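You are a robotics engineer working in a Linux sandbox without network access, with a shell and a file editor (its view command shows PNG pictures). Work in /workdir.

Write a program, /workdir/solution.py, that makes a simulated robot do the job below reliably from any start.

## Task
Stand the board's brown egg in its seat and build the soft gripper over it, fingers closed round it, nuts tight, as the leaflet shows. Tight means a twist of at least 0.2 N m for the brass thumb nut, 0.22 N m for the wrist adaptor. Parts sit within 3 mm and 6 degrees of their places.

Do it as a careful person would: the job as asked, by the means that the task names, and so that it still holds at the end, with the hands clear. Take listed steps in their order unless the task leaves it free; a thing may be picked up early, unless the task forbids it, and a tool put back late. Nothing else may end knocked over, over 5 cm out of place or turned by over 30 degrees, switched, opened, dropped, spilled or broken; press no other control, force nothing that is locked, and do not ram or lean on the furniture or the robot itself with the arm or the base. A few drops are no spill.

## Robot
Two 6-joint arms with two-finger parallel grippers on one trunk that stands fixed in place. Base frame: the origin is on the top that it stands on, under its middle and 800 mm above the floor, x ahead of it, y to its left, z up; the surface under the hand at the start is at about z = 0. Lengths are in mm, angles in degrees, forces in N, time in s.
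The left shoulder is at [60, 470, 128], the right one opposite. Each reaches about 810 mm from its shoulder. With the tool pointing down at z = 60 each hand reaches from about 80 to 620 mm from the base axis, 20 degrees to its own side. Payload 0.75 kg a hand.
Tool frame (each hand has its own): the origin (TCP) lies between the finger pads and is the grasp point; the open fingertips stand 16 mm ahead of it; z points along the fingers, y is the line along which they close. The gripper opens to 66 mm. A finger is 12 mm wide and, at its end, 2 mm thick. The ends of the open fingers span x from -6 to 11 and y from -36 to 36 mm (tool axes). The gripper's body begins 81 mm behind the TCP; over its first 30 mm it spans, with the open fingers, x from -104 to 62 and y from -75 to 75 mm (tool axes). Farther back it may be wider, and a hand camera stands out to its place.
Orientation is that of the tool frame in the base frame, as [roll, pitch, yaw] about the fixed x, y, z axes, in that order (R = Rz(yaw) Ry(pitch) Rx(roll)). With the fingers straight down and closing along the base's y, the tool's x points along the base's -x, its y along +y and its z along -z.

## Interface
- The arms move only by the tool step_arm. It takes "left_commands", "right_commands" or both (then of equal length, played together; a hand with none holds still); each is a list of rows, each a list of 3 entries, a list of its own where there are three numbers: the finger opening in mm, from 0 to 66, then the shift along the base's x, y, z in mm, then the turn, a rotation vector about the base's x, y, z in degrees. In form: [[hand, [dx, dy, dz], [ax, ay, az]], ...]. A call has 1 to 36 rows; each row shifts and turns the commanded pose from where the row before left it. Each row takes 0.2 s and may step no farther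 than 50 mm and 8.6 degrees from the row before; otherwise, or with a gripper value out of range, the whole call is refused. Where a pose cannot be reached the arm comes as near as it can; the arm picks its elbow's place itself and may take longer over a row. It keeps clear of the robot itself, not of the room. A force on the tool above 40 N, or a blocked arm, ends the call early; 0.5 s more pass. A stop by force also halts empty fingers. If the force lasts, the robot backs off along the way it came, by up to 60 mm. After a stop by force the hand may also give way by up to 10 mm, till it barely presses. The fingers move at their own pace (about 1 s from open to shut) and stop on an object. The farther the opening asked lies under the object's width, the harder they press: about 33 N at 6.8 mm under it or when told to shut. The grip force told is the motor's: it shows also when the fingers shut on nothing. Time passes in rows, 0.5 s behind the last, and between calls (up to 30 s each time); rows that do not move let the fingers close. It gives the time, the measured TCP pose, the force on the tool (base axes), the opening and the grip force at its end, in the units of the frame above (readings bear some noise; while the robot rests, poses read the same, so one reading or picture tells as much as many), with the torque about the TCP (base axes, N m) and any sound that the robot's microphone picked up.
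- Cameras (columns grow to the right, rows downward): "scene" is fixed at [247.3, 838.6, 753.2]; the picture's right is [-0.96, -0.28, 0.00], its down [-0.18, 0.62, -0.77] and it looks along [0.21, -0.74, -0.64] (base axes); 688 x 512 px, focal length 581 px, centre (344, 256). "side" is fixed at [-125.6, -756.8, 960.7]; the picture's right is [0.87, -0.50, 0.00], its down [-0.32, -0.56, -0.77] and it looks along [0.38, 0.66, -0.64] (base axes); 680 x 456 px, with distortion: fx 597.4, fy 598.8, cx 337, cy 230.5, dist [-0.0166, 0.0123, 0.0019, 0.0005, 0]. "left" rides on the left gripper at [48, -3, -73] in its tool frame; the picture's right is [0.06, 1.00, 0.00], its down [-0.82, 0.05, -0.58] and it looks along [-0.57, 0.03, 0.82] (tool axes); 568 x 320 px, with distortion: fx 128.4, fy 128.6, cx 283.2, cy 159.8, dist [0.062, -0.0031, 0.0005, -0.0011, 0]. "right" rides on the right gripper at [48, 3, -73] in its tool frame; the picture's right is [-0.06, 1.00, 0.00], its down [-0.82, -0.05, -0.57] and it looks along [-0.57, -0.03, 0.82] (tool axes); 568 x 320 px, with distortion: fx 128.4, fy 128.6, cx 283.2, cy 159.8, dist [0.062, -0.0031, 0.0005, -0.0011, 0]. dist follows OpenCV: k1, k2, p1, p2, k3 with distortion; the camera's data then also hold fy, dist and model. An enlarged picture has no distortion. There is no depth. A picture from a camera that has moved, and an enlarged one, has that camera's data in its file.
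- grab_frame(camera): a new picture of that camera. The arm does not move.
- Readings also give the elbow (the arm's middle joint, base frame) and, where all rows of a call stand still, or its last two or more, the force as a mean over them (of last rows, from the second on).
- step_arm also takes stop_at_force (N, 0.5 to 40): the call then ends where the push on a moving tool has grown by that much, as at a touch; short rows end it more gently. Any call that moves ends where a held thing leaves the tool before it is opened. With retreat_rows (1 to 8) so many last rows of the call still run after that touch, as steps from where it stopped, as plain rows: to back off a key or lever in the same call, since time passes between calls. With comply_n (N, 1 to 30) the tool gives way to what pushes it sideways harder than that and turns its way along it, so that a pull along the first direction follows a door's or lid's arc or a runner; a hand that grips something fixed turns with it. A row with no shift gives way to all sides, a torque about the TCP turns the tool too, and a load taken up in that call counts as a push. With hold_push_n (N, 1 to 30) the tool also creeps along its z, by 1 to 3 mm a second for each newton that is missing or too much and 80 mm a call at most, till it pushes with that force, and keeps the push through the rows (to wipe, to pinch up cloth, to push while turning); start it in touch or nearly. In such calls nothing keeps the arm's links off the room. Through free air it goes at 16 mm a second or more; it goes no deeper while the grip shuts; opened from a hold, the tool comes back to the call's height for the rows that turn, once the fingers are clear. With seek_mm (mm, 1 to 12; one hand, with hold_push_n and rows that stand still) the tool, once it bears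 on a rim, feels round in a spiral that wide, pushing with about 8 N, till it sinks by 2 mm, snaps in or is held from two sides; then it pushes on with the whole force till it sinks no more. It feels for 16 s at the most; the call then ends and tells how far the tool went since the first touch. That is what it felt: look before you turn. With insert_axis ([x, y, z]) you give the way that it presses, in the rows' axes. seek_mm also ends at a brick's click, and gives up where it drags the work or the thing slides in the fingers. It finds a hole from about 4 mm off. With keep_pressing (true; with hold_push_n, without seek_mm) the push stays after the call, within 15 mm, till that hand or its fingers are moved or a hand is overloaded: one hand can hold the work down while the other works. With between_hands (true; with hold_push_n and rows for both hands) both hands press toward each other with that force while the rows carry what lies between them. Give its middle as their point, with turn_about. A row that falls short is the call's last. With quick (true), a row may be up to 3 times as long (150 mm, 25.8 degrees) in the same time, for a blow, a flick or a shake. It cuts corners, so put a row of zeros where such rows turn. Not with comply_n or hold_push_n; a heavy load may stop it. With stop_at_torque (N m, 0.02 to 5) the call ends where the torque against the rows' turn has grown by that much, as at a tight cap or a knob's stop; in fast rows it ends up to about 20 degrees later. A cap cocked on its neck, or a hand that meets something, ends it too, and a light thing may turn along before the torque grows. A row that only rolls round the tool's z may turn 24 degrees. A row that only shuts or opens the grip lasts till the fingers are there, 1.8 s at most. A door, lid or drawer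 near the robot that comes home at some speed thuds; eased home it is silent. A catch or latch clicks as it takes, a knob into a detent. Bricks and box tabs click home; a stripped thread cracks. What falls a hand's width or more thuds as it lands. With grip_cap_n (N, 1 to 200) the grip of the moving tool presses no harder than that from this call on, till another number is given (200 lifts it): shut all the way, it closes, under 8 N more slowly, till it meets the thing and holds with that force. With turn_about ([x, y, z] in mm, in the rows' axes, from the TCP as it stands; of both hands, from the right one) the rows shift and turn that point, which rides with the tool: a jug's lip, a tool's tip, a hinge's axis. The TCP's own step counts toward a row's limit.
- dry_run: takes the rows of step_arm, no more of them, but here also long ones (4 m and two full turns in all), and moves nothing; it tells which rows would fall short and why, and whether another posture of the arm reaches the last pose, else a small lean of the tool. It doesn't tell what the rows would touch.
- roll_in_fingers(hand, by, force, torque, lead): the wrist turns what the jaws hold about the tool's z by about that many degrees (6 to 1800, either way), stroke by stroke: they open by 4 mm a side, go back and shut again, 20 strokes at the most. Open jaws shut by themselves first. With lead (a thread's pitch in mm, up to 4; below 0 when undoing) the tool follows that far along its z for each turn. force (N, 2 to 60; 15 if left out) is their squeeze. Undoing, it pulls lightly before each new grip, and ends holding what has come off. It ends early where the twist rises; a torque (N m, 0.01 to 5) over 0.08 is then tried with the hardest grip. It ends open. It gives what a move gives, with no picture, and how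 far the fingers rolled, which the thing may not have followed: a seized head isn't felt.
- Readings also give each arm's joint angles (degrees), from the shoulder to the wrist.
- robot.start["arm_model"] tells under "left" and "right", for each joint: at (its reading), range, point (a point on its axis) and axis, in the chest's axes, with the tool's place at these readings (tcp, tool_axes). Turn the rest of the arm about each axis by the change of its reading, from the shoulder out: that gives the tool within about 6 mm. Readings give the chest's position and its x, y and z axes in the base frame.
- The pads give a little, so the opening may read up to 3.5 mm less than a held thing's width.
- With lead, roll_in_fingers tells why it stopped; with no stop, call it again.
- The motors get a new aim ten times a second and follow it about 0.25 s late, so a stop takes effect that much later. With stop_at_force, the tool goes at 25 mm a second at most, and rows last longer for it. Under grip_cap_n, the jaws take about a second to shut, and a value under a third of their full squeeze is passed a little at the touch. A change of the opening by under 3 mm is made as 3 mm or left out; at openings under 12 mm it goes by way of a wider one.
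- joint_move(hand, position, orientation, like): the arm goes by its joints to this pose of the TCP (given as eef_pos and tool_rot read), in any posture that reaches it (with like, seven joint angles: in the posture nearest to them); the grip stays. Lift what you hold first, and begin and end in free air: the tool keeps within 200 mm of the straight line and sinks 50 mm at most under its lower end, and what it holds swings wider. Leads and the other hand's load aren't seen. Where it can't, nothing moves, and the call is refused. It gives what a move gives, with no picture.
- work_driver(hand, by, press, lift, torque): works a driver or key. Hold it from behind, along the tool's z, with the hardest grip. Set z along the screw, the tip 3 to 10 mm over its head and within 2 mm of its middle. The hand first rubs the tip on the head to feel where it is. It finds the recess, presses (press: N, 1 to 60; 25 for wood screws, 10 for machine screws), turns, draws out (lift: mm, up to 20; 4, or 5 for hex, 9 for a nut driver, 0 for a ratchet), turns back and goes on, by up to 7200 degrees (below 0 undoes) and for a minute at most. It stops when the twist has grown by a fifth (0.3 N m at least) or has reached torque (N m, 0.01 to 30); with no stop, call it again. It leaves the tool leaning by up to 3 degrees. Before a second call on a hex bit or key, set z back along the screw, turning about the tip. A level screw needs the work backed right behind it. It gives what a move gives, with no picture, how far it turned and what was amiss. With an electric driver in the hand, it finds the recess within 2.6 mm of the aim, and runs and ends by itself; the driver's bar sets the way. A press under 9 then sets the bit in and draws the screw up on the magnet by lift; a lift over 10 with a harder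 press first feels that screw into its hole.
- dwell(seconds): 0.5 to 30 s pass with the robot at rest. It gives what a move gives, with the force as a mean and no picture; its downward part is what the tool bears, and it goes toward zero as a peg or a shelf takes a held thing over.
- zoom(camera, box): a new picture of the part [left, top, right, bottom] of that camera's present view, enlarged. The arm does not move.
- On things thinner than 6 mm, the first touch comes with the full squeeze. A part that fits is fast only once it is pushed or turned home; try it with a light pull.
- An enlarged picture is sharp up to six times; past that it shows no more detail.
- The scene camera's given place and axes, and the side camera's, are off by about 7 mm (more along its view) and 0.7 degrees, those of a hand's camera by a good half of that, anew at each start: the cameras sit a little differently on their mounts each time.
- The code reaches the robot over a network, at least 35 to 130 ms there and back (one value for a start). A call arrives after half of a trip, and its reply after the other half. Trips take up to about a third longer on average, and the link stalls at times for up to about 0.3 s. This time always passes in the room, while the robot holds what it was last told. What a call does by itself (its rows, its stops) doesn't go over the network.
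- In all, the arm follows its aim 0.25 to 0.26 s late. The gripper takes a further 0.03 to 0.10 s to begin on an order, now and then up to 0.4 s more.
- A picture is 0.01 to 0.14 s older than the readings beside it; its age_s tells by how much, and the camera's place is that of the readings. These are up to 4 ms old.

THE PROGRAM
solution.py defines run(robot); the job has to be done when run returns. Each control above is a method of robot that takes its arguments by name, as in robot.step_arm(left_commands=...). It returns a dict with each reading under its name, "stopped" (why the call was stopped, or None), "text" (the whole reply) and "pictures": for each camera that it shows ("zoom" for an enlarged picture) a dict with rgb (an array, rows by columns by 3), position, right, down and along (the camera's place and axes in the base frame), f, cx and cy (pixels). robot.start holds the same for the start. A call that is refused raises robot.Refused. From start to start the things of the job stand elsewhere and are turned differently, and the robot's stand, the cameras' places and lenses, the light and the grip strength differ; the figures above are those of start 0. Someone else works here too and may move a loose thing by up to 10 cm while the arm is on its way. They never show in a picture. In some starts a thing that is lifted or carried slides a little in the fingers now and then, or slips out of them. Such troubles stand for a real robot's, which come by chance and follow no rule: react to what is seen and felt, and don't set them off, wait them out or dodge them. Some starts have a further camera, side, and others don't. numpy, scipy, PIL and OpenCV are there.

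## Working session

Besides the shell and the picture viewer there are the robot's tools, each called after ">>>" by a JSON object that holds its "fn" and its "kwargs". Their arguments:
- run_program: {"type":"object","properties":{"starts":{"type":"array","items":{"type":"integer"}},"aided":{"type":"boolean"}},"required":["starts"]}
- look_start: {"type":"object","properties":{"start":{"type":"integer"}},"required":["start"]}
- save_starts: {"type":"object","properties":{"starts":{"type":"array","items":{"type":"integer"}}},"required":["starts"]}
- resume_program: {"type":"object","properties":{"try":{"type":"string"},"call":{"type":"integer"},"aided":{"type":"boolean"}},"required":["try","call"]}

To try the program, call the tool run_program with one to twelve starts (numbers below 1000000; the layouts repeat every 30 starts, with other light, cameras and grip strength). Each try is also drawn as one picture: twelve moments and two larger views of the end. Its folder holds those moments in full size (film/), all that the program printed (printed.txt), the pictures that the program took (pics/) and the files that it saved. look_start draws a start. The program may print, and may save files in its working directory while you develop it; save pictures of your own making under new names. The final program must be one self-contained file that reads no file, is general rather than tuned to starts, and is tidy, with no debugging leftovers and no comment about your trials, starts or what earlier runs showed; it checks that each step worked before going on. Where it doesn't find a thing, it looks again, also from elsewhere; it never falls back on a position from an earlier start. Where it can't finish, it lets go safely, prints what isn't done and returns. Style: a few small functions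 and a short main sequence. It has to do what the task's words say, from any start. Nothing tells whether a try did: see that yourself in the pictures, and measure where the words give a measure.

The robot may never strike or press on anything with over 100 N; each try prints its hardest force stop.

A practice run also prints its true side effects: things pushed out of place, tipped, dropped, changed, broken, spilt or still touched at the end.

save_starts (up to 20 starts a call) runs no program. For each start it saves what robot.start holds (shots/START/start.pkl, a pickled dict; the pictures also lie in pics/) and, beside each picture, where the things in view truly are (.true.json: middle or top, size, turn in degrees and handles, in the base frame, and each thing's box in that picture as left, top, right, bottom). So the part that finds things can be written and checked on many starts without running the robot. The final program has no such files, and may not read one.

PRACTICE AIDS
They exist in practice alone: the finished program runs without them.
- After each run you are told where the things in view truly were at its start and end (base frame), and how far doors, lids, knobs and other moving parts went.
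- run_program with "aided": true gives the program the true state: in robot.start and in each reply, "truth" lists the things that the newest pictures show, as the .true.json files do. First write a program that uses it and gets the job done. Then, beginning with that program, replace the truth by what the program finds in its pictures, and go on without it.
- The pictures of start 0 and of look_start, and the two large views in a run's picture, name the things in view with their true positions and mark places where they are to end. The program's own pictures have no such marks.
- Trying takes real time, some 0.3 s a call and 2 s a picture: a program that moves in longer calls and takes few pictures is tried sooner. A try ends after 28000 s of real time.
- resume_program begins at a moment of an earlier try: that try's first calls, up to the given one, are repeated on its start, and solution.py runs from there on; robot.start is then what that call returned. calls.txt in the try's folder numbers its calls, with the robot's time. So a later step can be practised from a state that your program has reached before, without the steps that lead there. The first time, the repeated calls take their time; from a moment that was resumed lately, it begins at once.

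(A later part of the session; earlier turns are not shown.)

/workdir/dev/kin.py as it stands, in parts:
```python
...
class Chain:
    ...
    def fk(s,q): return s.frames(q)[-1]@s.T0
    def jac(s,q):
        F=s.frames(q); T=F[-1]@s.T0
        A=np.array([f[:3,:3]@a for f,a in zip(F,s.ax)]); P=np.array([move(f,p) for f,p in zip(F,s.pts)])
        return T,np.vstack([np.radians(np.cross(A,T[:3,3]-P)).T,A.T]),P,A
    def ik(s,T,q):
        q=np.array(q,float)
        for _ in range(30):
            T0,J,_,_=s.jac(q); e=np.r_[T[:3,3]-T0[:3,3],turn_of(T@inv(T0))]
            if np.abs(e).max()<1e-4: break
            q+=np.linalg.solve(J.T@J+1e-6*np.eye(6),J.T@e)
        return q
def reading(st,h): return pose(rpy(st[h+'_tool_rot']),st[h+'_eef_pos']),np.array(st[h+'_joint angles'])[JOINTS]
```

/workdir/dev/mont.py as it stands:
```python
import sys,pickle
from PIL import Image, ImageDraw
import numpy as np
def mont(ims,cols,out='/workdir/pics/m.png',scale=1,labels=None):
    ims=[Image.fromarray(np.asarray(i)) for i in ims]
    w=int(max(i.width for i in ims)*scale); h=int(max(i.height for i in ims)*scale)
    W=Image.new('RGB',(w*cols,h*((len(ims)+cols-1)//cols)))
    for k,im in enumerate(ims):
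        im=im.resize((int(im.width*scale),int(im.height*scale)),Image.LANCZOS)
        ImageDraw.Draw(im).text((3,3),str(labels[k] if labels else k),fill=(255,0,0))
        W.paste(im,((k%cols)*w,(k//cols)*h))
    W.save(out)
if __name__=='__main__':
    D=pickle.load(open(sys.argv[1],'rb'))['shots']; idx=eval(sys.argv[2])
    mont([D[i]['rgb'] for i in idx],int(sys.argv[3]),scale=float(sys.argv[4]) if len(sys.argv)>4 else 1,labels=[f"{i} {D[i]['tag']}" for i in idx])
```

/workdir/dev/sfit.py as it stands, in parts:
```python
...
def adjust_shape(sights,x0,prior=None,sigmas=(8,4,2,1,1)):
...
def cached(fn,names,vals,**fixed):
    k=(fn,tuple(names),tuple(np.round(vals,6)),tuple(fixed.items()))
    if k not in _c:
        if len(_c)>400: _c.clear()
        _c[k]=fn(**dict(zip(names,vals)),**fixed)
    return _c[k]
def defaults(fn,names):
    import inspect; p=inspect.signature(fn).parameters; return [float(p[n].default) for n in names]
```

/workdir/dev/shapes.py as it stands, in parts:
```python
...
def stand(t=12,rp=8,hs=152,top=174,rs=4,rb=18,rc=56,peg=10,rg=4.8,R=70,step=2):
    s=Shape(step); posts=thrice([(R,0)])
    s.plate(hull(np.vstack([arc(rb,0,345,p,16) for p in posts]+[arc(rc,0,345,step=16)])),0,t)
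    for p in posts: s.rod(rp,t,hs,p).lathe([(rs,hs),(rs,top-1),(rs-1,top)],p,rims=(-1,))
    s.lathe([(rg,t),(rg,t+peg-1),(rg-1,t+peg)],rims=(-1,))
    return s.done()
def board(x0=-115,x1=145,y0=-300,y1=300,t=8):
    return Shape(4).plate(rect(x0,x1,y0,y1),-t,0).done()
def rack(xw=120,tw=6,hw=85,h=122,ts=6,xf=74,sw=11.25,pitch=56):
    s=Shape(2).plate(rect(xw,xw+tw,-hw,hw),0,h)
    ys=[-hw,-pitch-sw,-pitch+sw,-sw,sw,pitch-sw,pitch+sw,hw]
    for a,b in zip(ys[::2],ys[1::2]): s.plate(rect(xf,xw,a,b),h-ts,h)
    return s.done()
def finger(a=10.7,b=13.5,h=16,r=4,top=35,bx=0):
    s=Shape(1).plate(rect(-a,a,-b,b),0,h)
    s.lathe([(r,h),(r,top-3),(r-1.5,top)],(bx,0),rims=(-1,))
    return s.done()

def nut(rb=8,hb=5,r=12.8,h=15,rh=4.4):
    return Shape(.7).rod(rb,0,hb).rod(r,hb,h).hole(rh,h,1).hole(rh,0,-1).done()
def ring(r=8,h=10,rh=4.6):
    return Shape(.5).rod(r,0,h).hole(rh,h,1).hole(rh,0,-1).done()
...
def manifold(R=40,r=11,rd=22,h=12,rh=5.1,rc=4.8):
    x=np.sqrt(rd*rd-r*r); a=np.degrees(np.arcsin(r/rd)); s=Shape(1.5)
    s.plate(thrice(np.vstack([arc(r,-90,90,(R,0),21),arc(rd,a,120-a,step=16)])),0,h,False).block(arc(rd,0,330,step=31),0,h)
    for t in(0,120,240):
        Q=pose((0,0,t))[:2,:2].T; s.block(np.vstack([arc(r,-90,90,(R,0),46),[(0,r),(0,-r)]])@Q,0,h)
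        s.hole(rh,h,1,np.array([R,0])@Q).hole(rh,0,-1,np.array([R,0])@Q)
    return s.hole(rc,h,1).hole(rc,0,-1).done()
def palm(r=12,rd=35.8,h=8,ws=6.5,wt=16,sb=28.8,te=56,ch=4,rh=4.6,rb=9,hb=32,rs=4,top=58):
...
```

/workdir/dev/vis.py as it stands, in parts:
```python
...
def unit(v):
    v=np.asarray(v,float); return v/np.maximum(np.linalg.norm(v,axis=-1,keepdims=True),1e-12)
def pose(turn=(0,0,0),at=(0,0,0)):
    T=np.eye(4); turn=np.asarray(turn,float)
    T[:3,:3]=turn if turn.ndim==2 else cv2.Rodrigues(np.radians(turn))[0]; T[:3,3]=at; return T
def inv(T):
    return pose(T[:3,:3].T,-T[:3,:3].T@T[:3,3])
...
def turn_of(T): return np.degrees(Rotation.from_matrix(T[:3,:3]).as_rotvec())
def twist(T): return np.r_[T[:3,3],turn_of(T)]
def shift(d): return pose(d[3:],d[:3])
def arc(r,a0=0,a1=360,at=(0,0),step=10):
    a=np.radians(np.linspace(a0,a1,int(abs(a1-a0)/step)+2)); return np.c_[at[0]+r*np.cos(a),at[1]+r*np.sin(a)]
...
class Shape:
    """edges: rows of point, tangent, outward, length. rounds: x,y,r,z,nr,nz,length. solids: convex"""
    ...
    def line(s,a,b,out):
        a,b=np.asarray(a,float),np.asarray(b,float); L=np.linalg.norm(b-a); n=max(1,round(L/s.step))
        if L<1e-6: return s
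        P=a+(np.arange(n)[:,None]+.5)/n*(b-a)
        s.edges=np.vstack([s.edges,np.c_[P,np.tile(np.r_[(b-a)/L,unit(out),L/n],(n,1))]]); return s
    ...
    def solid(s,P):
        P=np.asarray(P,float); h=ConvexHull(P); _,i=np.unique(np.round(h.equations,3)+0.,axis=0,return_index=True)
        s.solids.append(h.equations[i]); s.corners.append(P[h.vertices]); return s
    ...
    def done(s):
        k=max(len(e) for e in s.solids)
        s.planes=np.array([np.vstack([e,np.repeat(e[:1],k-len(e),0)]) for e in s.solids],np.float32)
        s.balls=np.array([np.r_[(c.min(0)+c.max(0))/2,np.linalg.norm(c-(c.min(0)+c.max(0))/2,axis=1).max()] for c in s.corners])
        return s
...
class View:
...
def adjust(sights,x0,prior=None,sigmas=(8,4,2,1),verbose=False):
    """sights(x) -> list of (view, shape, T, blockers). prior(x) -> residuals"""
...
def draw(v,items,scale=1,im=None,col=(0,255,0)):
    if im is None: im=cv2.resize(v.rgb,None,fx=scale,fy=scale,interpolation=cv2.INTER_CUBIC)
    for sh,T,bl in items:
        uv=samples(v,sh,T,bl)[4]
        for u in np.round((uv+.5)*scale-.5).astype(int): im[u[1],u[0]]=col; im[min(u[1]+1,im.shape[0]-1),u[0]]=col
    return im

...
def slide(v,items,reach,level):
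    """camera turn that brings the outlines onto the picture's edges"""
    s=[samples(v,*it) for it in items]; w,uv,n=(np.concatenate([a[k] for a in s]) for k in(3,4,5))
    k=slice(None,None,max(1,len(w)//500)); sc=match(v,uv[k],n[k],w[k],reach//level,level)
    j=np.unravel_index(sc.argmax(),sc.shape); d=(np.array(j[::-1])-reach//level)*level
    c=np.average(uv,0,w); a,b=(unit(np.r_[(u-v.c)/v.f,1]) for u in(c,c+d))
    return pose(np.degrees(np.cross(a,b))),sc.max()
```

```bash
cd /workdir/dev; cat >> shapes.py <<'E'
def jaw(sg=1,xa=12.8,xb=3.4,za=13,zb=12,ya=0,t=1.5,xc=26,yc=18,xd=-22,yd=5,xq=20,zq=-56,rq=10,yv=4.3):
    s=Shape(1.); m=np.array([1,sg,1]); P=lambda *p:np.array(p)*m
    A,B,A2,C,D=P(xa,ya,za),P(xb,ya,zb),P(xa,ya+t,za),P(xc,yc,-44),P(xd,yd,-55)
    s.line(A,B,P(0,-1,1)).line(A,A2,P(1,0,1)).line(A2,C,P(1,1,.5)).line(B,D,P(-1,-1,0))
    s.solid([A,B,A2,B+A2-A,C,P(xc,yv,-44),D,D+P(0,16,0)])
    e=np.array([48-xq,-73-zq]); a=np.arctan2(e[1],e[0])+np.arccos(rq/np.hypot(*e)); n=np.array([np.cos(a),0,np.sin(a)])
    s.line(P(xq,8,zq)+rq*n,P(xq,18,zq)+rq*n,n)
    s.solid([P(xq+x,y,zq+z) for x,z in arc(rq*.99,0,345,step=16) for y in(6,22)])
    return s.done()
E
cat > t6.py <<'E'
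from shapes import *
from sfit import *
from kin import *
from mont import mont
import pickle
sets=[]
for s in(0,1,22):
    D=pickle.load(open(f'../runs/006_start{s}/shots.pkl','rb'))['shots']
    for h in('left','right'):
        vs=[]
        for p in D:
            if p['cam']==h and p['tag'] in('grip66','grip40','grip20'):
                v=View(p); v.T=inv(reading(p['st'],h)[0])@v.T; v.w=p['st'][h+'_grip_width']; vs.append(v)
        sets.append(vs)
names='xa xb za zb ya t xc yc xd yd xq zq rq'.split(); p0=np.array(defaults(jaw,names)); K=len(names)
def items(v,p,d):
    M=inv(shift(d)@v.T)
    return [(cached(jaw,names,p,sg=sg),M@pose(at=(0,sg*v.w/2,0)),()) for sg in(1,-1)]
def piv(d):
    c=np.array([5,0,14.]); return twist(pose(at=c)@shift(d)@pose(at=-c))
ds=[]
for vs in sets:
    best=None
    for dx in(-6,-3,0,3,6,9):
      for dz in(-4,0,4):
        f=lambda x:[(v,*it) for v in vs for it in items(v,p0,piv(x))]
        x,sc,_=adjust(f,np.array([dx,0,dz,0,0,0.]),lambda x:x/[5,5,5,.1,.1,.1],sigmas=(10,5,3))
        if best is None or sc>best[0]: best=(sc,x)
    print(np.round(best[0],2),np.round(best[1],1)); ds.append(best[1])
f=lambda x:[(v,*it) for i,vs in enumerate(sets) for v in vs for it in items(v,x[:K],piv(x[K+6*i:K+6*i+6]))]
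pr=lambda x:np.r_[(x[:K]-p0)/5,x[K:]/np.tile([3,3,3,.3,.3,.3],6)]
x,sc,info=adjust_shape(f,np.r_[p0,np.ravel(ds)],pr,sigmas=(12,8,5,3,2,1,1))
print(sc,dict(zip(names,np.round(x[:K],2).tolist()))); print(np.round(info['sd'][:K],2)); print(np.round(x[K:].reshape(-1,6),2))
pickle.dump(x,open('/tmp/x6.pkl','wb'))
ims=[]
for i in(0,3):
    for v in sets[i]:
        v.rgb=(255*(v.rgb/255.)**.5).astype(np.uint8); ims.append(draw(v,items(v,x[:K],piv(x[K+6*i:K+6*i+6]))))
mont(ims,3)
E
rm -f ../pics/m.png; time python3 t6.py
```

```text
0.59 [-0.8  0.9  1.5  0.   0.6 -0.1]
0.63 [ 3.3 -2.5 -2.9 -0.1  0.7  0.2]
0.62 [ 7.   1.3 -3.2  0.1  0.7 -0.1]
0.6 [ 7.  -1.9 -3.8 -0.   0.6  0.1]
0.6 [ 5.4  0.7 -6.   0.1  0.5 -0.2]
0.69 [ 1.6 -5.1  2.8  0.   0.6  0. ]
0.8503482984428871 {'xa': 9.03, 'xb': -0.81, 'za': 15.23, 'zb': 15.26, 'ya': -0.1, 't': 1.69, 'xc': 21.01, 'yc': 27.74, 'xd': -26.32, 'yd': 7.11, 'xq': 17.83, 'zq': -51.81, 'rq': 10.86}
[1.09 1.09 1.14 1.13 0.04 0.18 1.12 0.55 1.18 0.13 2.89 2.45 3.57]
[[-3.73  0.83  1.96 -0.11  0.18 -0.1 ]
 [ 0.3  -2.48 -1.55 -0.27  0.18  0.25]
 [ 4.47  1.25 -1.99  0.15  0.15 -0.02]
 [ 4.56 -1.82 -3.11 -0.09  0.14  0.1 ]
 [ 2.66  0.59 -5.19  0.42 -0.22 -0.17]
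 [-1.68 -5.22  4.24  0.56 -0.46  0.3 ]]
real	0m7.486s
user	0m8.278s
sys	0m0.172s
```

View /workdir/pics/m.png

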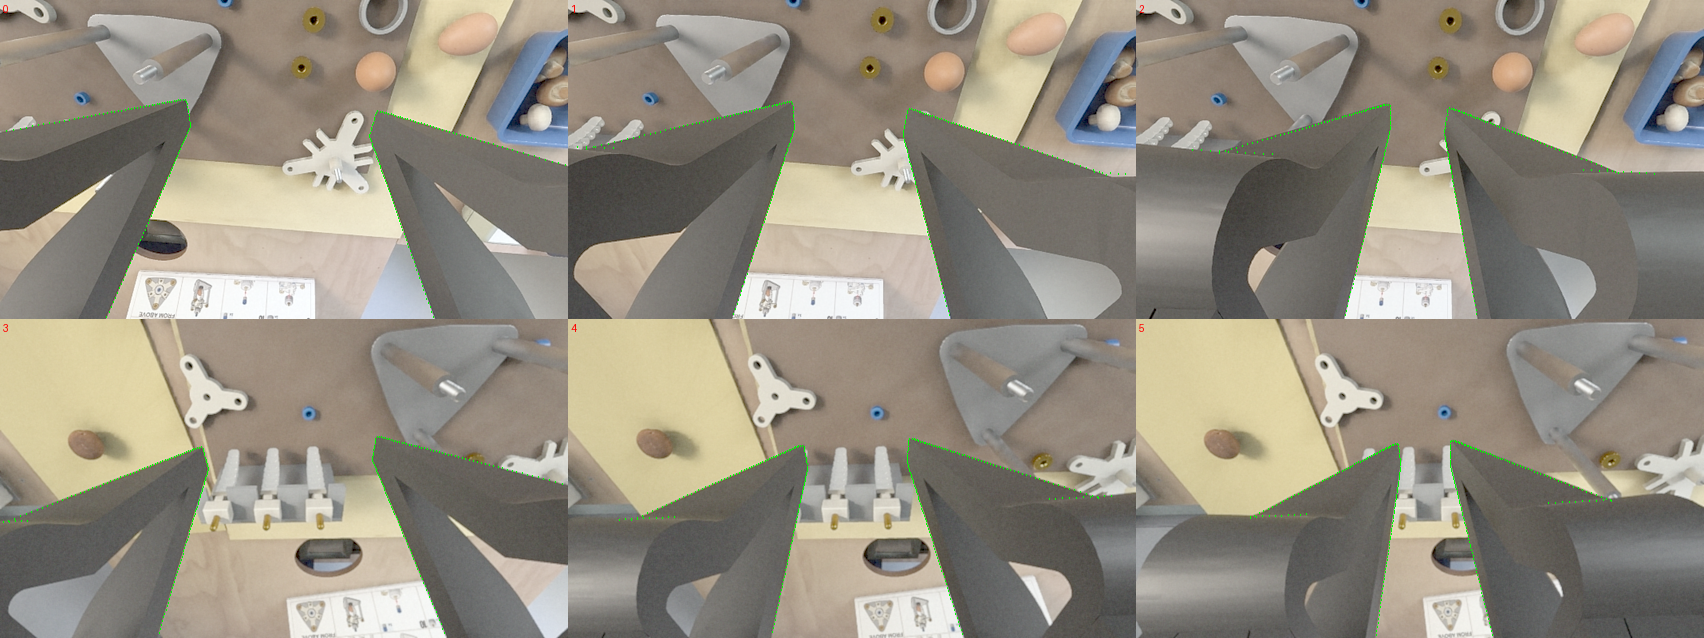

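```bash
cd /workdir/dev; cat > t7.py <<'E'
from shapes import *
from kin import *
import pickle
P=dict(xa=9.03,xb=-.81,za=15.23,zb=15.26,ya=-.1,t=1.69,xc=21.01,yc=27.74,xd=-26.32,yd=7.11,xq=17.83,zq=-51.81,rq=10.86)
J={sg:jaw(sg,**P) for sg in(1,-1)}
def piv(d):
    c=np.array([5,0,14.]); return pose(at=c)@shift(d)@pose(at=-c)
out=[]
for s in range(30):
    st=pickle.load(open(f'../shots/{s}/start.pkl','rb'))
    for h in('left','right'):
        v=View(st['pictures'][h]); v.T=inv(reading(st,h)[0])@v.T; w=st[h+'_grip_width']
        f=lambda x:[(v,J[sg],inv(piv(x)@v.T)@pose(at=(0,sg*w/2,0)),()) for sg in(1,-1)]
        best=None
        for dx in(-5,0,5):
          for dz in(-4,4):
            x,sc,_=adjust(f,np.array([dx,0,dz,0,0,0.]),lambda x:x/[4,4,4,.3,.3,.3],sigmas=(6,3,2,1))
            if best is None or sc>best[0]: best=(sc,x)
        out.append(np.r_[best[0],best[1],twist(v.T)])
out=np.array(out); np.set_printoptions(suppress=True,linewidth=150,precision=2)
print(out[:10]); print('min score',np.sort(out[:,0])[:8])
for k in(0,1): print(out[k::2].mean(0),out[k::2].std(0),sep='\n')
print(np.abs(out[:,1:4]).max(0))
E
time python3 t7.py
```

```text
[[  0.87  -4.59   0.85   2.88  -0.06   0.23  -0.07  48.34  -3.29 -73.22 -28.09 -26.45  83.58]
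 [  0.85   0.46  -2.2   -1.21  -0.23   0.3    0.2   47.17   2.35 -73.08 -26.83 -28.46  90.15]
 [  0.86   4.87   1.45  -2.31   0.09   0.51   0.04  48.15  -3.29 -72.8  -28.09 -26.63  83.59]
 [  0.85   4.8   -2.12  -2.76  -0.13   0.4    0.09  47.44   2.7  -73.   -26.88 -28.71  90.19]
 [  0.84   3.84  -3.81  -0.16  -0.03   0.09  -0.14  47.3   -2.77 -72.91 -28.07 -26.47  83.57]
 [  0.85   8.19   1.11  -5.2   -0.17   0.5    0.21  47.73   3.2  -73.21 -26.89 -28.61  90.16]
 [  0.85  -4.01  -4.33   1.58   0.02  -0.24   0.11  47.44  -2.58 -72.66 -28.06 -26.28  83.68]
 [  0.87   5.02  -3.35  -3.54   0.17   0.13  -0.06  47.79   3.45 -73.21 -26.83 -28.4   90.25]
 [  0.87   0.04  -0.01   3.44  -0.06  -0.09  -0.03  47.51  -2.44 -73.18 -27.97 -26.37  83.7 ]
 [  0.86   4.6   -0.48   3.53   0.16   0.66  -0.08  47.93   3.17 -73.01 -26.79 -28.48  90.19]]
min score [0.82 0.82 0.83 0.84 0.84 0.84 0.84 0.85]
[  0.86   0.23   0.05  -0.02  -0.04   0.08  -0.08  47.73  -2.81 -72.9  -28.09 -26.43  83.63]
[0.01 3.27 2.57 3.2  0.16 0.23 0.12 0.38 0.29 0.19 0.06 0.08 0.05]
[  0.86  -0.24  -0.46  -0.11   0.06   0.07   0.06  47.71   2.88 -73.05 -26.88 -28.52  90.2 ]
[0.01 3.6  2.6  3.65 0.21 0.29 0.22 0.33 0.35 0.16 0.06 0.08 0.05]
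[8.19 6.47 9.44]
real	0m5.210s
user	0m5.307s
sys	0m0.084s
```

```bash
cd /workdir/dev; python3 - <<'E'
import re
s=open('shapes.py').read()
s=s.replace("xa=12.8,xb=3.4,za=13,zb=12,ya=0,t=1.5,xc=26,yc=18,xd=-22,yd=5,xq=20,zq=-56,rq=10,yv=4.3","xa=9.03,xb=-.81,za=15.25,zb=15.25,ya=-.1,t=1.69,xc=21.01,yc=27.74,xd=-26.32,yd=7.11,xq=17.83,zq=-51.81,rq=10.86,yv=5.5")
s=s.replace("for y in(6,22)])\n    return s.done()","for y in(6,45)])\n    s.solid([P(x,y,z) for x in(-26,20) for y in(7,45) for z in(-50,-80)])\n    s.solid([P(x,y,z) for x in(-60,25) for y in(-40,60) for z in(-70,-90)])\n    return s.done()")
open('shapes.py','w').write(s)
E
cat > t4.py <<'E'
from shapes import *
from kin import *
import pickle,sys,json
from mont import mont
S0=pose(at=(360,100,23))
ST,BD,RK,FG=stand(),board(),rack(),finger()
RKT=pose(at=(0,-200,0))
J={sg:jaw(sg) for sg in(1,-1)}
PALM,MAN,NUT,RING=palm(),manifold(),nut(7.9,5,12.75,15,4.3),ring()
def piv(d):
    c=np.array([5,0,14.]); return pose(at=c)@shift(d)@pose(at=-c)
def mount(p,st,h):
    v=View(p); v.T=inv(reading(st,h)[0])@v.T; w=st[h+'_grip_width']
    f=lambda x:[(v,J[sg],inv(piv(x)@v.T)@pose(at=(0,sg*w/2,0)),()) for sg in(1,-1)]
    best=None
    for dx in(-5,0,5):
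      for dz in(-4,4):
        x,sc,_=adjust(f,np.array([dx,0,dz,0,0,0.]),lambda x:x/[4,4,4,.3,.3,.3],sigmas=(6,3,2,1))
        if best is None or sc>best[0]: best=(sc,x)
    return piv(best[1])@v.T
def items(W,M):
    fb=[(J[sg],inv(M)@pose(at=(0,sg*33,0))) for sg in(1,-1)]
    bl=[(ST,W),(RK,W@RKT)]
    return [(ST,W,bl[1:]+fb),(BD,W,bl+fb),(RK,W@RKT,bl[:1]+fb)]
def fit(v,M,Tc):
    W=inv(Tc)@S0
    best=None
    R,sc=slide(v,items(W,M),14,1)
    for W0 in(R@W,W):
        f=lambda x:[(v,*it) for it in items(shift(x)@W0,M)]
        x,s,info=adjust(f,np.zeros(6),lambda x:x/[5,5,5,3,3,3],sigmas=(4,3,2,1.3,1))
        if best is None or s>best[0]: best=(s,shift(x)@W0,info)
    return best
if __name__=='__main__':
  out={}
  for s in(0,30,60,90):
    D=pickle.load(open(f'../runs/005_start{s}/shots.pkl','rb')); ims=[];lab=[]
    M={h:mount(D['start']['pictures'][h],D['start'],h) for h in('left','right')}
    for i,p in enumerate(D['shots'][:42]):
        h=p['cam']; Tr,q=reading(p['st'],h)
        v=View(p); sc,W,info=fit(v,M[h],Tr@M[h]); Tc=S0@inv(W)
        out[s,i]=(sc,Tc,M[h],info['H'],p['st'],p['cam'])
        ims.append(draw(v,items(W,M[h]))); lab.append(f'{i} {sc:.2f}')
        ch=Chain(D['start'],h); q0=ch.ik(Tr,q); q1=ch.ik(Tc@inv(M[h]),q)
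        print(s,i,round(sc,2),int(info['n'].sum()),np.round(q),np.round(q1-q0,1),np.round(np.sqrt(np.diag(np.linalg.inv(info['H']+1e-6*np.eye(6)))),1))
    if s==0: mont(ims[21:33],3,labels=lab[21:33])
    out[s]=D['start']
  pickle.dump(out,open('fit005.pkl','wb'))
E
rm -f ../pics/m.png; export OMP_NUM_THREADS=1; time python3 t4.py > /tmp/o.txt; head -42 /tmp/o.txt
```

```text
0 0 0.81 299 [ 50.  10.  63.   0. 107.  50.] [-0.3 -0.7  1.   2.4 -1.3  0.6] [0.6 0.7 0.5 0.1 0.1 0.1]
0 1 0.8 322 [ 50.  11.  61.  -2. 108. 110.] [-0.2 -0.9  1.4  2.3 -1.5  0.7] [0.7 0.7 0.5 0.1 0.1 0.1]
0 2 0.79 365 [ 50.  12.  60.   1. 110. -10.] [-0.1 -0.4  0.6  2.2 -0.8  0.6] [0.8 0.9 0.4 0.1 0.1 0.1]
0 3 0.83 258 [ 50.  12.  61.   1. 108. -60.] [-0.1 -0.6  0.8  2.1 -1.   0.7] [0.7 0.7 0.6 0.1 0.1 0.1]
0 4 0.81 392 [ 50. -10.  86.  -1. 104.  -0.] [ 0.1 -0.9  1.2  2.1 -1.3  0.9] [1.  1.6 0.4 0.2 0.2 0.1]
0 5 0.78 390 [ 50. -30. 109.  -0.  70.   1.] [ 0.5 -0.2 -0.2  1.5 -0.4  1.4] [0.8 1.4 0.7 0.2 0.1 0.1]
0 6 0.81 466 [ 50.   3.  75.   0. 122.   0.] [-0.4 -0.3  0.4  2.6 -0.7  0.6] [0.8 1.1 0.5 0.1 0.1 0.1]
0 7 0.8 359 [50. 21. 53.  0. 92. -1.] [-0.3 -0.6  1.1  2.2 -1.3  0.4] [0.5 0.5 0.3 0.1 0.1 0.1]
0 8 0.73 254 [50. 16. 69.  0. 56. -0.] [-1.   0.  -0.1  3.4 -0.4 -0.5] [1.2 1.1 1.1 0.2 0.3 0.1]
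0 9 0.71 530 [52. 12. 69. -3. 81. 71.] [-0.3 -1.2  2.   2.2 -2.1 -0.2] [0.3 0.3 0.2 0.1 0.  0. ]
0 10 0.75 323 [ 24.  22.  53.   3. 107. -35.] [-0.6 -1.   1.6  2.3 -1.5  0.4] [0.9 0.6 0.4 0.1 0.1 0.1]
0 11 0.71 280 [ 24.  20.  80.   0.  81. -35.] [-0.7 -0.8  1.2  2.4 -1.4  0.4] [0.6 0.4 0.4 0.1 0.1 0.1]
0 12 0.77 328 [ 25.  -1. 106.  -0.  75. -35.] [-0.5 -0.7  0.7  2.3 -1.   0.6] [0.6 0.6 0.2 0.1 0.1 0.1]
0 13 0.78 159 [ 26. -18. 122.  -1.  75.  -5.] [-2.2  0.3 -0.8  3.6  0.6 -1.4] [1.1 2.5 0.9 0.4 0.2 0.1]
0 14 0.82 203 [ 25. -21.  98.   0. 103.  -5.] [-2.4 -0.5  1.6  2.9 -2.4 -2.7] [2.4 4.4 1.  0.5 0.3 0.2]
0 15 0.82 333 [ 70.   1.  74.  -1. 106.  70.] [-0.5 -0.   0.2  2.6 -0.8  0.4] [1.1 1.7 0.7 0.2 0.2 0.1]
0 16 0.81 496 [70. 17. 73.  0. 90. 70.] [-0.5 -0.1  0.3  2.5 -0.9  0.4] [0.4 0.7 0.3 0.1 0.1 0. ]
0 17 0.81 466 [ 70.   9. 101.   0.  51.  70.] [-0.1 -0.2  0.6  1.8 -1.2  1.1] [0.3 0.4 0.3 0.1 0.1 0.1]
0 18 0.83 361 [ 70.   1. 107.  -1.  71.  90.] [ 0.2 -0.3  0.6  2.  -1.3  1.5] [0.4 0.6 0.4 0.1 0.1 0.1]
0 19 0.75 436 [ 70.  -6.  84.  -0.  93. 111.] [ 0.1 -0.2  0.5  2.1 -1.1  0.9] [1.  1.2 0.8 0.1 0.2 0.1]
0 20 0.8 281 [ 50.  10.  62.   2. 108.  50.] [-0.3 -0.8  1.3  2.3 -1.4  0.6] [0.7 0.9 0.5 0.1 0.1 0.1]
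0 21 0.71 466 [ 50.  10.  64.  -0. 106.  50.] [ 0.2  1.3 -1.9 -2.   2.4  1.3] [0.5 0.5 0.5 0.1 0.1 0.1]
0 22 0.56 269 [ 50.  11.  62.  -1. 108. 110.] [ 2.8 -0.4  1.9 -1.9 -2.9  3.8] [1.6 1.7 1.5 0.4 0.3 0.2]
0 23 0.74 330 [ 50.  12.  60.   1. 110. -10.] [ 0.3  2.  -3.3 -2.2  3.5  1.4] [1.4 1.2 0.6 0.2 0.2 0.1]
0 24 0.73 406 [ 50.  12.  61.   1. 108. -60.] [ 0.3  2.3 -3.7 -2.   3.8  1.3] [1.1 0.8 0.4 0.1 0.2 0.1]
0 25 0.75 313 [ 50. -10.  86.  -2. 104.  -0.] [ 0.9  1.2 -1.6 -2.3  2.3  2.4] [2.  1.7 0.9 0.2 0.3 0.1]
0 26 0.76 324 [ 50. -30. 109.  -0.  71.   0.] [-0.8  1.5 -1.5 -1.   2.1  0.2] [1.8 2.3 0.8 0.3 0.2 0.2]
0 27 0.74 402 [ 50.   3.  75.  -0. 122.   0.] [ 0.3  2.  -3.3 -2.1  3.7  1.6] [1.4 1.2 0.9 0.2 0.2 0.1]
0 28 0.69 411 [50. 20. 54.  0. 92.  0.] [ 0.4  1.9 -3.3 -2.1  3.3  1.4] [0.6 0.6 0.4 0.1 0.1 0.1]
0 29 0.69 458 [50. 16. 69. -0. 56.  0.] [ 0.3  1.2 -1.9 -1.8  2.4  1.2] [0.3 0.3 0.2 0.1 0.  0.1]
0 30 0.69 375 [51. 12. 68. -3. 82. 71.] [ 0.4  1.6 -2.7 -2.1  3.1  1.3] [0.9 0.6 0.6 0.1 0.2 0.1]
0 31 0.71 240 [ 24.  21.  55.   3. 106. -35.] [ 0.7  2.4 -3.9 -2.1  3.5  1.6] [1.  1.2 1.1 0.2 0.2 0.1]
0 32 0.65 308 [ 24.  19.  80.   0.  81. -35.] [ 0.5  3.1 -3.   0.5  2.3  2.5] [0.4 0.6 0.5 0.1 0.1 0.1]
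0 33 0.66 317 [ 25.  -0. 104.  -0.  76. -35.] [ 0.4  1.  -1.4 -2.   2.2  1.4] [0.8 0.7 0.6 0.1 0.2 0.1]
0 34 0.6 210 [ 26. -18. 123.  -1.  75.  -5.] [-0.2 -2.   1.9 -1.7 -0.7  1.2] [2.5 2.2 1.2 0.3 0.5 0.3]
0 35 0.76 188 [ 26. -20.  98.  -0. 102.  -4.] [ 0.5  1.1 -0.7 -1.9  1.3  1.5] [2.9 3.8 1.9 0.5 0.5 0.3]
0 36 0.74 361 [ 70.   1.  74.  -1. 105.  70.] [-1.7 -1.3  1.3 -1.   0.5 -0.7] [1.4 3.3 1.1 0.4 0.2 0.1]
0 37 0.77 397 [70. 17. 72. -0. 90. 70.] [-0.5  1.3 -2.3 -1.5  3.   0.6] [0.7 1.6 0.6 0.3 0.1 0.1]
0 38 0.75 465 [ 70.   9. 101.   0.  50.  70.] [-0.   0.7 -1.1 -1.7  2.3  0.8] [0.5 0.5 0.3 0.1 0.1 0. ]
0 39 0.71 349 [ 70.   1. 108.  -1.  71.  90.] [ 1.3  1.2 -2.  -3.2  3.1  3.3] [1.  1.1 1.2 0.2 0.2 0.1]
0 40 0.75 436 [ 70.  -6.  84.  -0.  93. 110.] [ 0.3  1.1 -1.3 -2.4  2.1  1.4] [0.9 0.8 0.8 0.1 0.1 0.1]
0 41 0.71 466 [ 49.  10.  62.   2. 108.  50.] [ 0.2  1.2 -1.7 -2.   2.3  1.3] [0.5 0.6 0.6 0.1 0.1 0.1]
real	0m30.879s
user	0m30.539s
sys	0m0.304s
```

```bash
cd /workdir/dev; cat > t8.py <<'E'
from kin import *
import pickle
from scipy.optimize import least_squares
np.set_printoptions(suppress=True,linewidth=170,precision=2)
F=pickle.load(open('fit005.pkl','rb'))
def torques(ch,q):
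    T,J,P,A=ch.jac(q); wrist=P[4]; z=T[:3,2]
    ms=[(1,.8,(P[1]+P[2])/2+0),(2,.55,P[2]+.3*(wrist-P[2])),(3,.41,P[2]+.8*(wrist-P[2])),(4,.11,wrist+40*z),(5,.8,wrist+100*z)]
    return np.array([sum(m*9.81e-3*A[j]@np.cross(c-P[j],[0,0,-1]) for k,m,c in ms if k>=j) for j in range(6)])
def model(ch,q0,tau,x,kind):
    dq=x[:6].copy(); B=np.eye(4); k=12
    if 'g' in kind: dq[1:5]+=x[k:k+4]*tau[1:5]; k+=4
    if 'l' in kind:
        T,J,P,A=ch.jac(q0); B=pose(at=x[k]*unit(P[2]-P[1])+x[k+1]*unit(P[4]-P[2])); k+=2
    if 'b' in kind: B=pose(at=ch.pts[1])@shift([*x[k:k+5],0])@pose(at=-ch.pts[1])@B; k+=5
    return B@ch.fk(q0+dq)@shift(x[6:12])
for kind in('','g','l','b','gl','glb'):
  print('==',kind)
  for s in(0,30,60,90):
    for h in('left','right'):
        ch=Chain(F[s],h); L=[]
        for i in range(42):
            sc,Tc,M,H,st,cam=F[s,i]
            if cam==h:
                Tr,q=reading(st,h); q0=ch.ik(Tr,q); w,U=np.linalg.eigh(H); L.append((q0,torques(ch,q0),Tc,M,(U*np.sqrt(np.maximum(w,0))).T))
        sg=np.r_[[3]*6,[.2]*3,[.3]*3,[3]*4*('g' in kind),[3]*2*('l' in kind),[5,5,5,1,1]*('b' in kind)]
        def res(x): return np.array([S@twist(inv(model(ch,q0,tau,x,kind)@M)@Tc) for q0,tau,Tc,M,S in L])
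        def f(x):
            r=res(x); n=np.linalg.norm(r,axis=1,keepdims=True); return np.r_[(r*np.sqrt(np.log1p(n*n/9)*9)/n).ravel(),x/sg]
        o=least_squares(f,np.zeros(len(sg)))
        print(s,h[0],round(o.cost),round(np.median(np.linalg.norm(res(o.x),axis=1)),1),o.x[:6],o.x[12:])
E
time python3 t8.py
```

```text
== 
0 l 192 7.0 [-0.56 -0.34  0.53  2.51 -1.    0.26] []
0 r 263 8.8 [ 0.5   0.99 -1.51 -2.23  2.27  1.6 ] []
30 l 192 6.4 [-0.48 -0.36  0.55  2.41 -1.02  0.28] []
30 r 249 7.5 [ 0.4   0.71 -0.91 -2.16  1.86  1.61] []
60 l 234 7.7 [-0.42 -0.46  0.73  2.39 -1.16  0.36] []
60 r 268 8.2 [ 0.48  1.04 -1.31 -2.26  2.02  1.58] []
90 l 186 5.9 [-0.5  -0.37  0.58  2.46 -1.02  0.34] []
90 r 249 9.4 [ 0.52  0.74 -1.17 -2.29  2.08  1.64] []
== g
0 l 178 6.4 [-0.59 -0.66  1.18  2.55 -1.    0.25] [ 0.05 -0.16  0.33 -0.03]
0 r 244 6.8 [ 0.56  1.83 -3.82 -2.28  2.62  1.64] [-0.09  0.46 -1.66 -0.48]
30 l 171 4.7 [-0.52 -0.72  1.52  2.46 -1.03  0.26] [ 0.06 -0.23  0.75  0.01]
30 r 229 6.7 [ 0.46  1.51 -2.64 -2.22  2.23  1.65] [-0.08  0.32  1.03 -0.51]
60 l 222 6.8 [-0.43 -0.88  0.57  2.43 -1.18  0.37] [ 0.06  0.05 -1.66 -0.15]
60 r 249 5.1 [ 0.53  1.85 -3.06 -2.29  2.34  1.62] [-0.09  0.34  0.14 -0.49]
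90 l 174 5.4 [-0.55 -0.71  1.42  2.52 -1.03  0.3 ] [ 0.05 -0.2   0.26  0.02]
90 r 221 6.1 [ 0.6   1.66 -4.3  -2.34  2.5   1.69] [-0.1   0.64 -0.4  -0.71]
== l
0 l 187 6.0 [-0.57 -0.2   0.2   2.52 -0.88  0.27] [-0.98 -0.79]
0 r 232 6.7 [ 0.52  0.69 -0.68 -2.25  2.01  1.63] [2.75 1.62]
30 l 181 6.6 [-0.51 -0.24  0.13  2.43 -0.81  0.28] [-1.7  -0.55]
30 r 220 5.1 [ 0.5   0.69 -0.75 -2.23  2.07  1.72] [1.66 1.98]
60 l 228 8.2 [-0.42 -0.4   0.46  2.4  -1.07  0.36] [-1.42 -0.46]
60 r 243 4.5 [ 0.52  0.81 -0.78 -2.25  1.98  1.66] [1.89 1.8 ]
90 l 179 6.0 [-0.49 -0.31  0.31  2.44 -0.89  0.34] [-1.37 -0.38]
90 r 207 5.1 [ 0.6   0.52 -0.64 -2.31  2.2   1.75] [2.07 3.25]
== b
0 l 115 3.2 [-0.77  0.7  -0.21  2.57 -0.96  0.22] [-4.27  2.08  0.42 -0.11 -0.56]
0 r 184 4.1 [ 0.69  0.02 -0.07 -2.1   1.83  1.72] [ 5.44  2.22  1.73 -0.16  0.08]
30 l 106 2.9 [-0.78  0.55 -0.31  2.54 -0.85  0.16] [-4.4   1.91 -0.27  0.   -0.49]
30 r 176 3.4 [ 0.66 -0.06 -0.22 -2.15  1.9   1.78] [ 4.67  2.27  1.29 -0.26  0.23]
60 l 180 4.4 [-0.71  0.54 -0.16  2.59 -1.02  0.21] [-4.03  2.45  0.26  0.   -0.51]
60 r 195 3.0 [ 0.68 -0.04 -0.2  -2.08  1.84  1.75] [ 5.3   2.    1.1  -0.36  0.15]
90 l 110 3.3 [-0.77  0.37 -0.28  2.58 -0.81  0.21] [-4.03  2.02 -0.38  0.13 -0.41]
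90 r 169 4.1 [ 0.73 -0.15 -0.08 -2.18  1.83  1.77] [ 5.06  2.04  2.27 -0.29  0.26]
== gl
0 l 177 6.0 [-0.58 -0.65  1.03  2.55 -0.96  0.25] [ 0.05 -0.13  0.36 -0.06 -0.54  0.16]
0 r 229 5.6 [ 0.54  0.77 -1.63 -2.26  2.07  1.65] [-0.01  0.21 -1.34 -0.24  2.56  1.54]
30 l 168 5.1 [-0.52 -0.75  1.1   2.46 -0.94  0.25] [ 0.05 -0.14  0.75 -0.12 -1.17  0.42]
30 r 215 4.7 [ 0.51  0.96 -2.03 -2.25  2.25  1.72] [-0.03  0.27  1.39 -0.39  1.1   1.89]
60 l 221 7.4 [-0.43 -0.87  0.4   2.43 -1.12  0.37] [ 0.05  0.08 -1.68 -0.15 -0.93  0.22]
60 r 239 4.8 [ 0.53  1.19 -1.62 -2.26  2.12  1.65] [-0.04  0.15  0.24 -0.25  1.43  1.42]
90 l 171 5.0 [-0.54 -0.64  1.16  2.5  -0.93  0.3 ] [ 0.04 -0.16  0.64 -0.02 -1.03  0.1 ]
90 r 199 5.0 [ 0.59  0.74 -2.3  -2.32  2.3   1.73] [-0.03  0.37  1.11 -0.27  1.9   2.7 ]
== glb
0 l 109 2.9 [-0.77  0.53 -0.14  2.6  -0.94  0.21] [ 0.01  0.   -0.21 -0.2   0.35  0.26 -4.03  2.06 -0.34 -0.08 -0.56]
0 r 178 3.6 [ 0.71 -0.26  0.25 -2.1   1.86  1.74] [ 0.03 -0.05 -1.39  0.08  0.5   0.77  5.5   1.97  0.53 -0.09  0.03]
30 l 99 2.7 [-0.78  0.31  0.34  2.55 -0.84  0.16] [ 0.01 -0.13 -0.62 -0.02 -0.01  0.31 -3.99  1.67 -0.72  0.07 -0.46]
30 r 172 3.3 [ 0.64  0.11 -0.6  -2.13  1.97  1.79] [-0.    0.1  -0.06 -0.2  -0.12  0.91  4.31  1.79  1.03 -0.15  0.08]
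60 l 174 3.9 [-0.7   0.53 -0.07  2.58 -1.04  0.23] [ 0.   -0.01 -2.67 -0.05 -0.01  0.01 -3.9   2.48  0.27 -0.03 -0.52]
60 r 188 2.7 [ 0.68  0.19 -0.27 -2.08  1.91  1.74] [-0.01  0.03 -0.05 -0.11 -0.47  1.17  5.05  1.6   0.93 -0.15 -0.01]
90 l 105 3.3 [-0.76  0.26  0.02  2.59 -0.82  0.22] [ 0.01 -0.06 -0.7  -0.09  0.03  0.04 -3.79  1.94 -0.58  0.17 -0.38]
90 r 157 3.4 [ 0.74 -0.21 -1.06 -2.18  1.95  1.77] [ 0.01  0.25  0.78 -0.22  0.1   1.32  4.6   1.52  1.52 -0.12  0.14]
real	1m14.163s
user	1m14.254s
sys	0m0.066s
```

```bash
cd /workdir; cat > solution.py <<'E'
import sys; sys.path.insert(0,'/workdir/dev')
from kin import *
import pickle
def run(robot):
    rng=np.random.default_rng(0); H=('left','right'); st=dict(robot.start); log=[]
    ch={h:Chain(st,h) for h in H}; C={h:reading(st,h)[0] for h in H}; qc={h:ch[h].ik(C[h],reading(st,h)[1]) for h in H}
    def go(tq,still=0):
        n=1
        while True:
            rows={}
            for h in H:
                Ts=[ch[h].fk(qc[h]+(tq[h]-qc[h])*k/n) for k in range(n+1)]
                rows[h]=[[66,list(b[:3,3]-a[:3,3]),list(turn_of(b@inv(a)))] for a,b in zip(Ts,Ts[1:])]
            if all(np.linalg.norm(r[1])<45 and np.linalg.norm(r[2])<8 for h in H for r in rows[h]): break
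            n+=1
        z=[[66,[0,0,0],[0,0,0]]]*still
        r=robot.step_arm(left_commands=rows['left']+z,right_commands=rows['right']+z)
        qc.update({h:tq[h].copy() for h in H}); log.append(({h:tq[h].copy() for h in H},{k:v for k,v in r.items() if k!='pictures'},n,still))
        if r['stopped']: print(r['stopped'])
    for base in([35,0,70,0,100,30],[40,15,50,30,70,-20],[30,-20,100,-60,50,60],[45,25,35,0,60,0]):
        b=np.array(base,float); go({h:b for h in H}); go({h:b for h in H},2); go({h:b for h in H},5)
        for sgn in(1,-1):
            for k in range(8): go({h:qc[h]+sgn*.25*np.array([1,1,1,2,2,2]) for h in H})
        for k in range(10): go({h:b+rng.normal(size=6)*(3 if k<5 else 1) for h in H},k%2*2)
    pickle.dump(dict(start={k:v for k,v in st.items() if k!='pictures'},log=log),open('log.pkl','wb'))
    print(log[-1][1]['text'])
E
```

```text
(no output)
```

>>> {"fn": "run_program", "kwargs": {"starts": [0,7]}}

```text
start 0: the program ran to its end; ended at 117 s after 116 calls; force stops 0; side effects: none; picture: runs/008_start0/film.png
truly, at the start (base frame, mm): egg seat middle [219.0, 205.0, 18.0], turned 95.0 degrees; test egg middle [342.0, 362.0, 51.0], turned 94.0 degrees; gripper palm middle [490.0, 352.0, 52.0], turned -42.0 degrees; bellows finger middle [457.0, -44.0, 109.0], turned 0.0 degrees; seal ring middle [518.0, -156.0, 21.0], turned 102.0 degrees; bellows finger middle [457.0, -100.0, 109.0], turned 0.0 degrees; seal ring middle [413.0, -22.0, 28.0], turned 82.0 degrees; bellows finger middle [457.0, -156.0, 109.0], turned 0.0 degrees; seal ring middle [282.0, 184.0, 28.0], turned -9.0 degrees; air manifold middle [280.0, -65.0, 29.0], turned -90.0 degrees; brass thumb nut middle [347.0, 276.0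, 30.0], turned -73.0 degrees; brass thumb nut middle [295.0, 284.0, 30.0], turned -174.0 degrees; brass thumb nut middle [263.0, 66.0, 30.0], turned -74.0 degrees; wrist adaptor middle [302.0, -194.0, 45.0], turned -32.0 degrees; inlet coupling middle [195.0, 256.0, 7.0], turned 111.0 degrees; trial stand middle [376.0, 100.0, 110.0], turned -90.0 degrees
truly, at the end (base frame, mm): egg seat middle [219.0, 205.0, 18.0], turned 95.0 degrees; test egg middle [342.0, 362.0, 51.0], turned 94.0 degrees; gripper palm middle [490.0, 352.0, 52.0], turned -42.0 degrees; bellows finger middle [457.0, -44.0, 109.0], turned 0.0 degrees; seal ring middle [518.0, -156.0, 21.0], turned 102.0 degrees; bellows finger middle [457.0, -100.0, 109.0], turned 0.0 degrees; seal ring middle [413.0, -22.0, 28.0], turned 82.0 degrees; bellows finger middle [457.0, -156.0, 109.0], turned 0.0 degrees; seal ring middle [282.0, 184.0, 28.0], turned -9.0 degrees; air manifold middle [280.0, -65.0, 29.0], turned -90.0 degrees; brass thumb nut middle [347.0, 276.0, 30.0], turned -73.0 degrees; brass thumb nut middle [295.0, 284.0, 30.0], turned -174.0 degrees; brass thumb nut middle [263.0, 66.0, 30.0], turned -74.0 degrees; wrist adaptor middle [302.0, -194.0, 45.0], turned -32.0 degrees; inlet coupling middle [195.0, 256.0, 7.0], turned 111.0 degrees; trial stand middle [376.0, 100.0, 110.0], turned -90.0 degrees
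truly, parts that move: air pump switch slides from 0 (shut) to 16 (open) mm: 0 at the start, 0 to 0 on the way, 0 at the end
time: 116.6
left_eef_pos: [502.2, 37.9, 434.5]
left_tool_rot: [-178.1, 61.3, 137.5]
left_wrist_force: [1.9, -0.9, 0.6]
left_mean force: [-2.82, 3.4, -5.63]
left_wrist_torque: [0.05, 0.03, -0.06]
left_grip_width: 65.9
left_grip_force: 0.1
left_joint angles: [44.2, 27.6, 0.0, 29.2, 0.4, 61.9, 0.6]
left_elbow: [197.7, 335.9, 366.0]
right_eef_pos: [506.8, -27.4, 419.3]
right_tool_rot: [178.4, 62.1, -135.9]
right_wrist_force: [-2.6, -3.1, -3.0]
right_mean force: [-1.06, -1.98, -1.17]
right_wrist_torque: [0.06, -0.02, 0.02]
right_grip_width: 65.9
right_grip_force: 0.0
right_joint angles: [44.2, 27.2, 0.0, 33.8, 1.8, 57.0, -1.0]
right_elbow: [195.9, -337.1, 368.2]
left joints allow a turn about the tool's z of: [170.0, -170.0]
right joints allow a turn about the tool's z of: [170.0, -170.0]
chest position: [0.1, 0.0, 127.9]
chest axes: [[1.0, 0.0, 0.0], [0.0, 1.0, 0.0], [0.0, 0.0, 1.0]]

start 7: the program ran to its end; ended at 123 s after 116 calls; force stops 0; side effects: none; picture: runs/008_start7/film.png
truly, at the start (base frame, mm): egg seat middle [268.0, 13.0, 37.0], turned 13.0 degrees; test egg middle [280.0, 358.0, 53.0], turned -90.0 degrees; gripper palm middle [467.0, 350.0, 52.0], turned -123.0 degrees; bellows finger middle [457.0, -44.0, 109.0], turned 0.0 degrees; seal ring middle [492.0, -4.0, 28.0], turned -45.0 degrees; bellows finger middle [457.0, -100.0, 109.0], turned 0.0 degrees; seal ring middle [297.0, -155.0, 28.0], turned -42.0 degrees; bellows finger middle [457.0, -156.0, 109.0], turned 0.0 degrees; seal ring middle [481.0, 157.0, 28.0], turned 62.0 degrees; air manifold middle [238.0, -75.0, 26.0], turned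 -8.0 degrees; brass thumb nut middle [333.0, 377.0, 30.0], turned 155.0 degrees; brass thumb nut middle [328.0, 225.0, 30.0], turned -103.0 degrees; brass thumb nut middle [363.0, -68.0, 30.0], turned 0.0 degrees; wrist adaptor middle [397.0, -174.0, 45.0], turned -119.0 degrees; inlet coupling middle [246.0, 64.0, 30.0], turned -152.0 degrees; trial stand middle [376.0, 100.0, 110.0], turned -90.0 degrees
truly, at the end (base frame, mm): egg seat middle [268.0, 13.0, 37.0], turned 13.0 degrees; test egg middle [280.0, 358.0, 53.0], turned -90.0 degrees; gripper palm middle [467.0, 350.0, 52.0], turned -123.0 degrees; bellows finger middle [457.0, -44.0, 109.0], turned 0.0 degrees; seal ring middle [492.0, -4.0, 28.0], turned -45.0 degrees; bellows finger middle [457.0, -100.0, 109.0], turned 0.0 degrees; seal ring middle [297.0, -155.0, 28.0], turned -42.0 degrees; bellows finger middle [457.0, -156.0, 109.0], turned 0.0 degrees; seal ring middle [481.0, 157.0, 28.0], turned 62.0 degrees; air manifold middle [238.0, -75.0, 26.0], turned -8.0 degrees; brass thumb nut middle [333.0, 377.0, 30.0], turned 155.0 degrees; brass thumb nut middle [328.0, 225.0, 30.0], turned -103.0 degrees; brass thumb nut middle [363.0, -68.0, 30.0], turned 0.0 degrees; wrist adaptor middle [397.0, -174.0, 45.0], turned -119.0 degrees; inlet coupling middle [246.0, 64.0, 30.0], turned -152.0 degrees; trial stand middle [376.0, 100.0, 110.0], turned -90.0 degrees
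truly, parts that move: air pump switch slides from 0 (shut) to 16 (open) mm: 0 at the start, 0 to 0 on the way, 0 at the end
time: 122.9
left_eef_pos: [509.4, 42.4, 421.4]
left_tool_rot: [-178.6, 60.1, 137.8]
left_wrist_force: [2.3, 1.0, -6.0]
left_mean force: [1.72, 1.68, -5.29]
left_wrist_torque: [0.02, -0.1, -0.08]
left_grip_width: 65.8
left_grip_force: 0.1
left_joint angles: [43.5, 26.9, 0.0, 32.6, 0.4, 60.5, 0.4]
left_elbow: [197.0, 339.9, 369.0]
right_eef_pos: [511.6, -32.8, 420.7]
right_tool_rot: [178.9, 62.2, -136.1]
right_wrist_force: [-8.0, -10.3, -5.3]
right_mean force: [-7.6, -10.58, -5.58]
right_wrist_torque: [-0.06, 0.12, 0.04]
right_grip_width: 65.8
right_grip_force: 0.1
right_joint angles: [43.7, 27.1, 0.0, 33.8, 1.5, 56.9, -1.0]
right_elbow: [197.0, -339.0, 367.8]
left joints allow a turn about the tool's z of: [170.0, -170.0]
right joints allow a turn about the tool's z of: [170.0, -170.0]
chest position: [0.1, -0.0, 127.9]
chest axes: [[1.0, 0.0, 0.0], [0.0, 1.0, 0.0], [0.0, 0.0, 1.0]]
```

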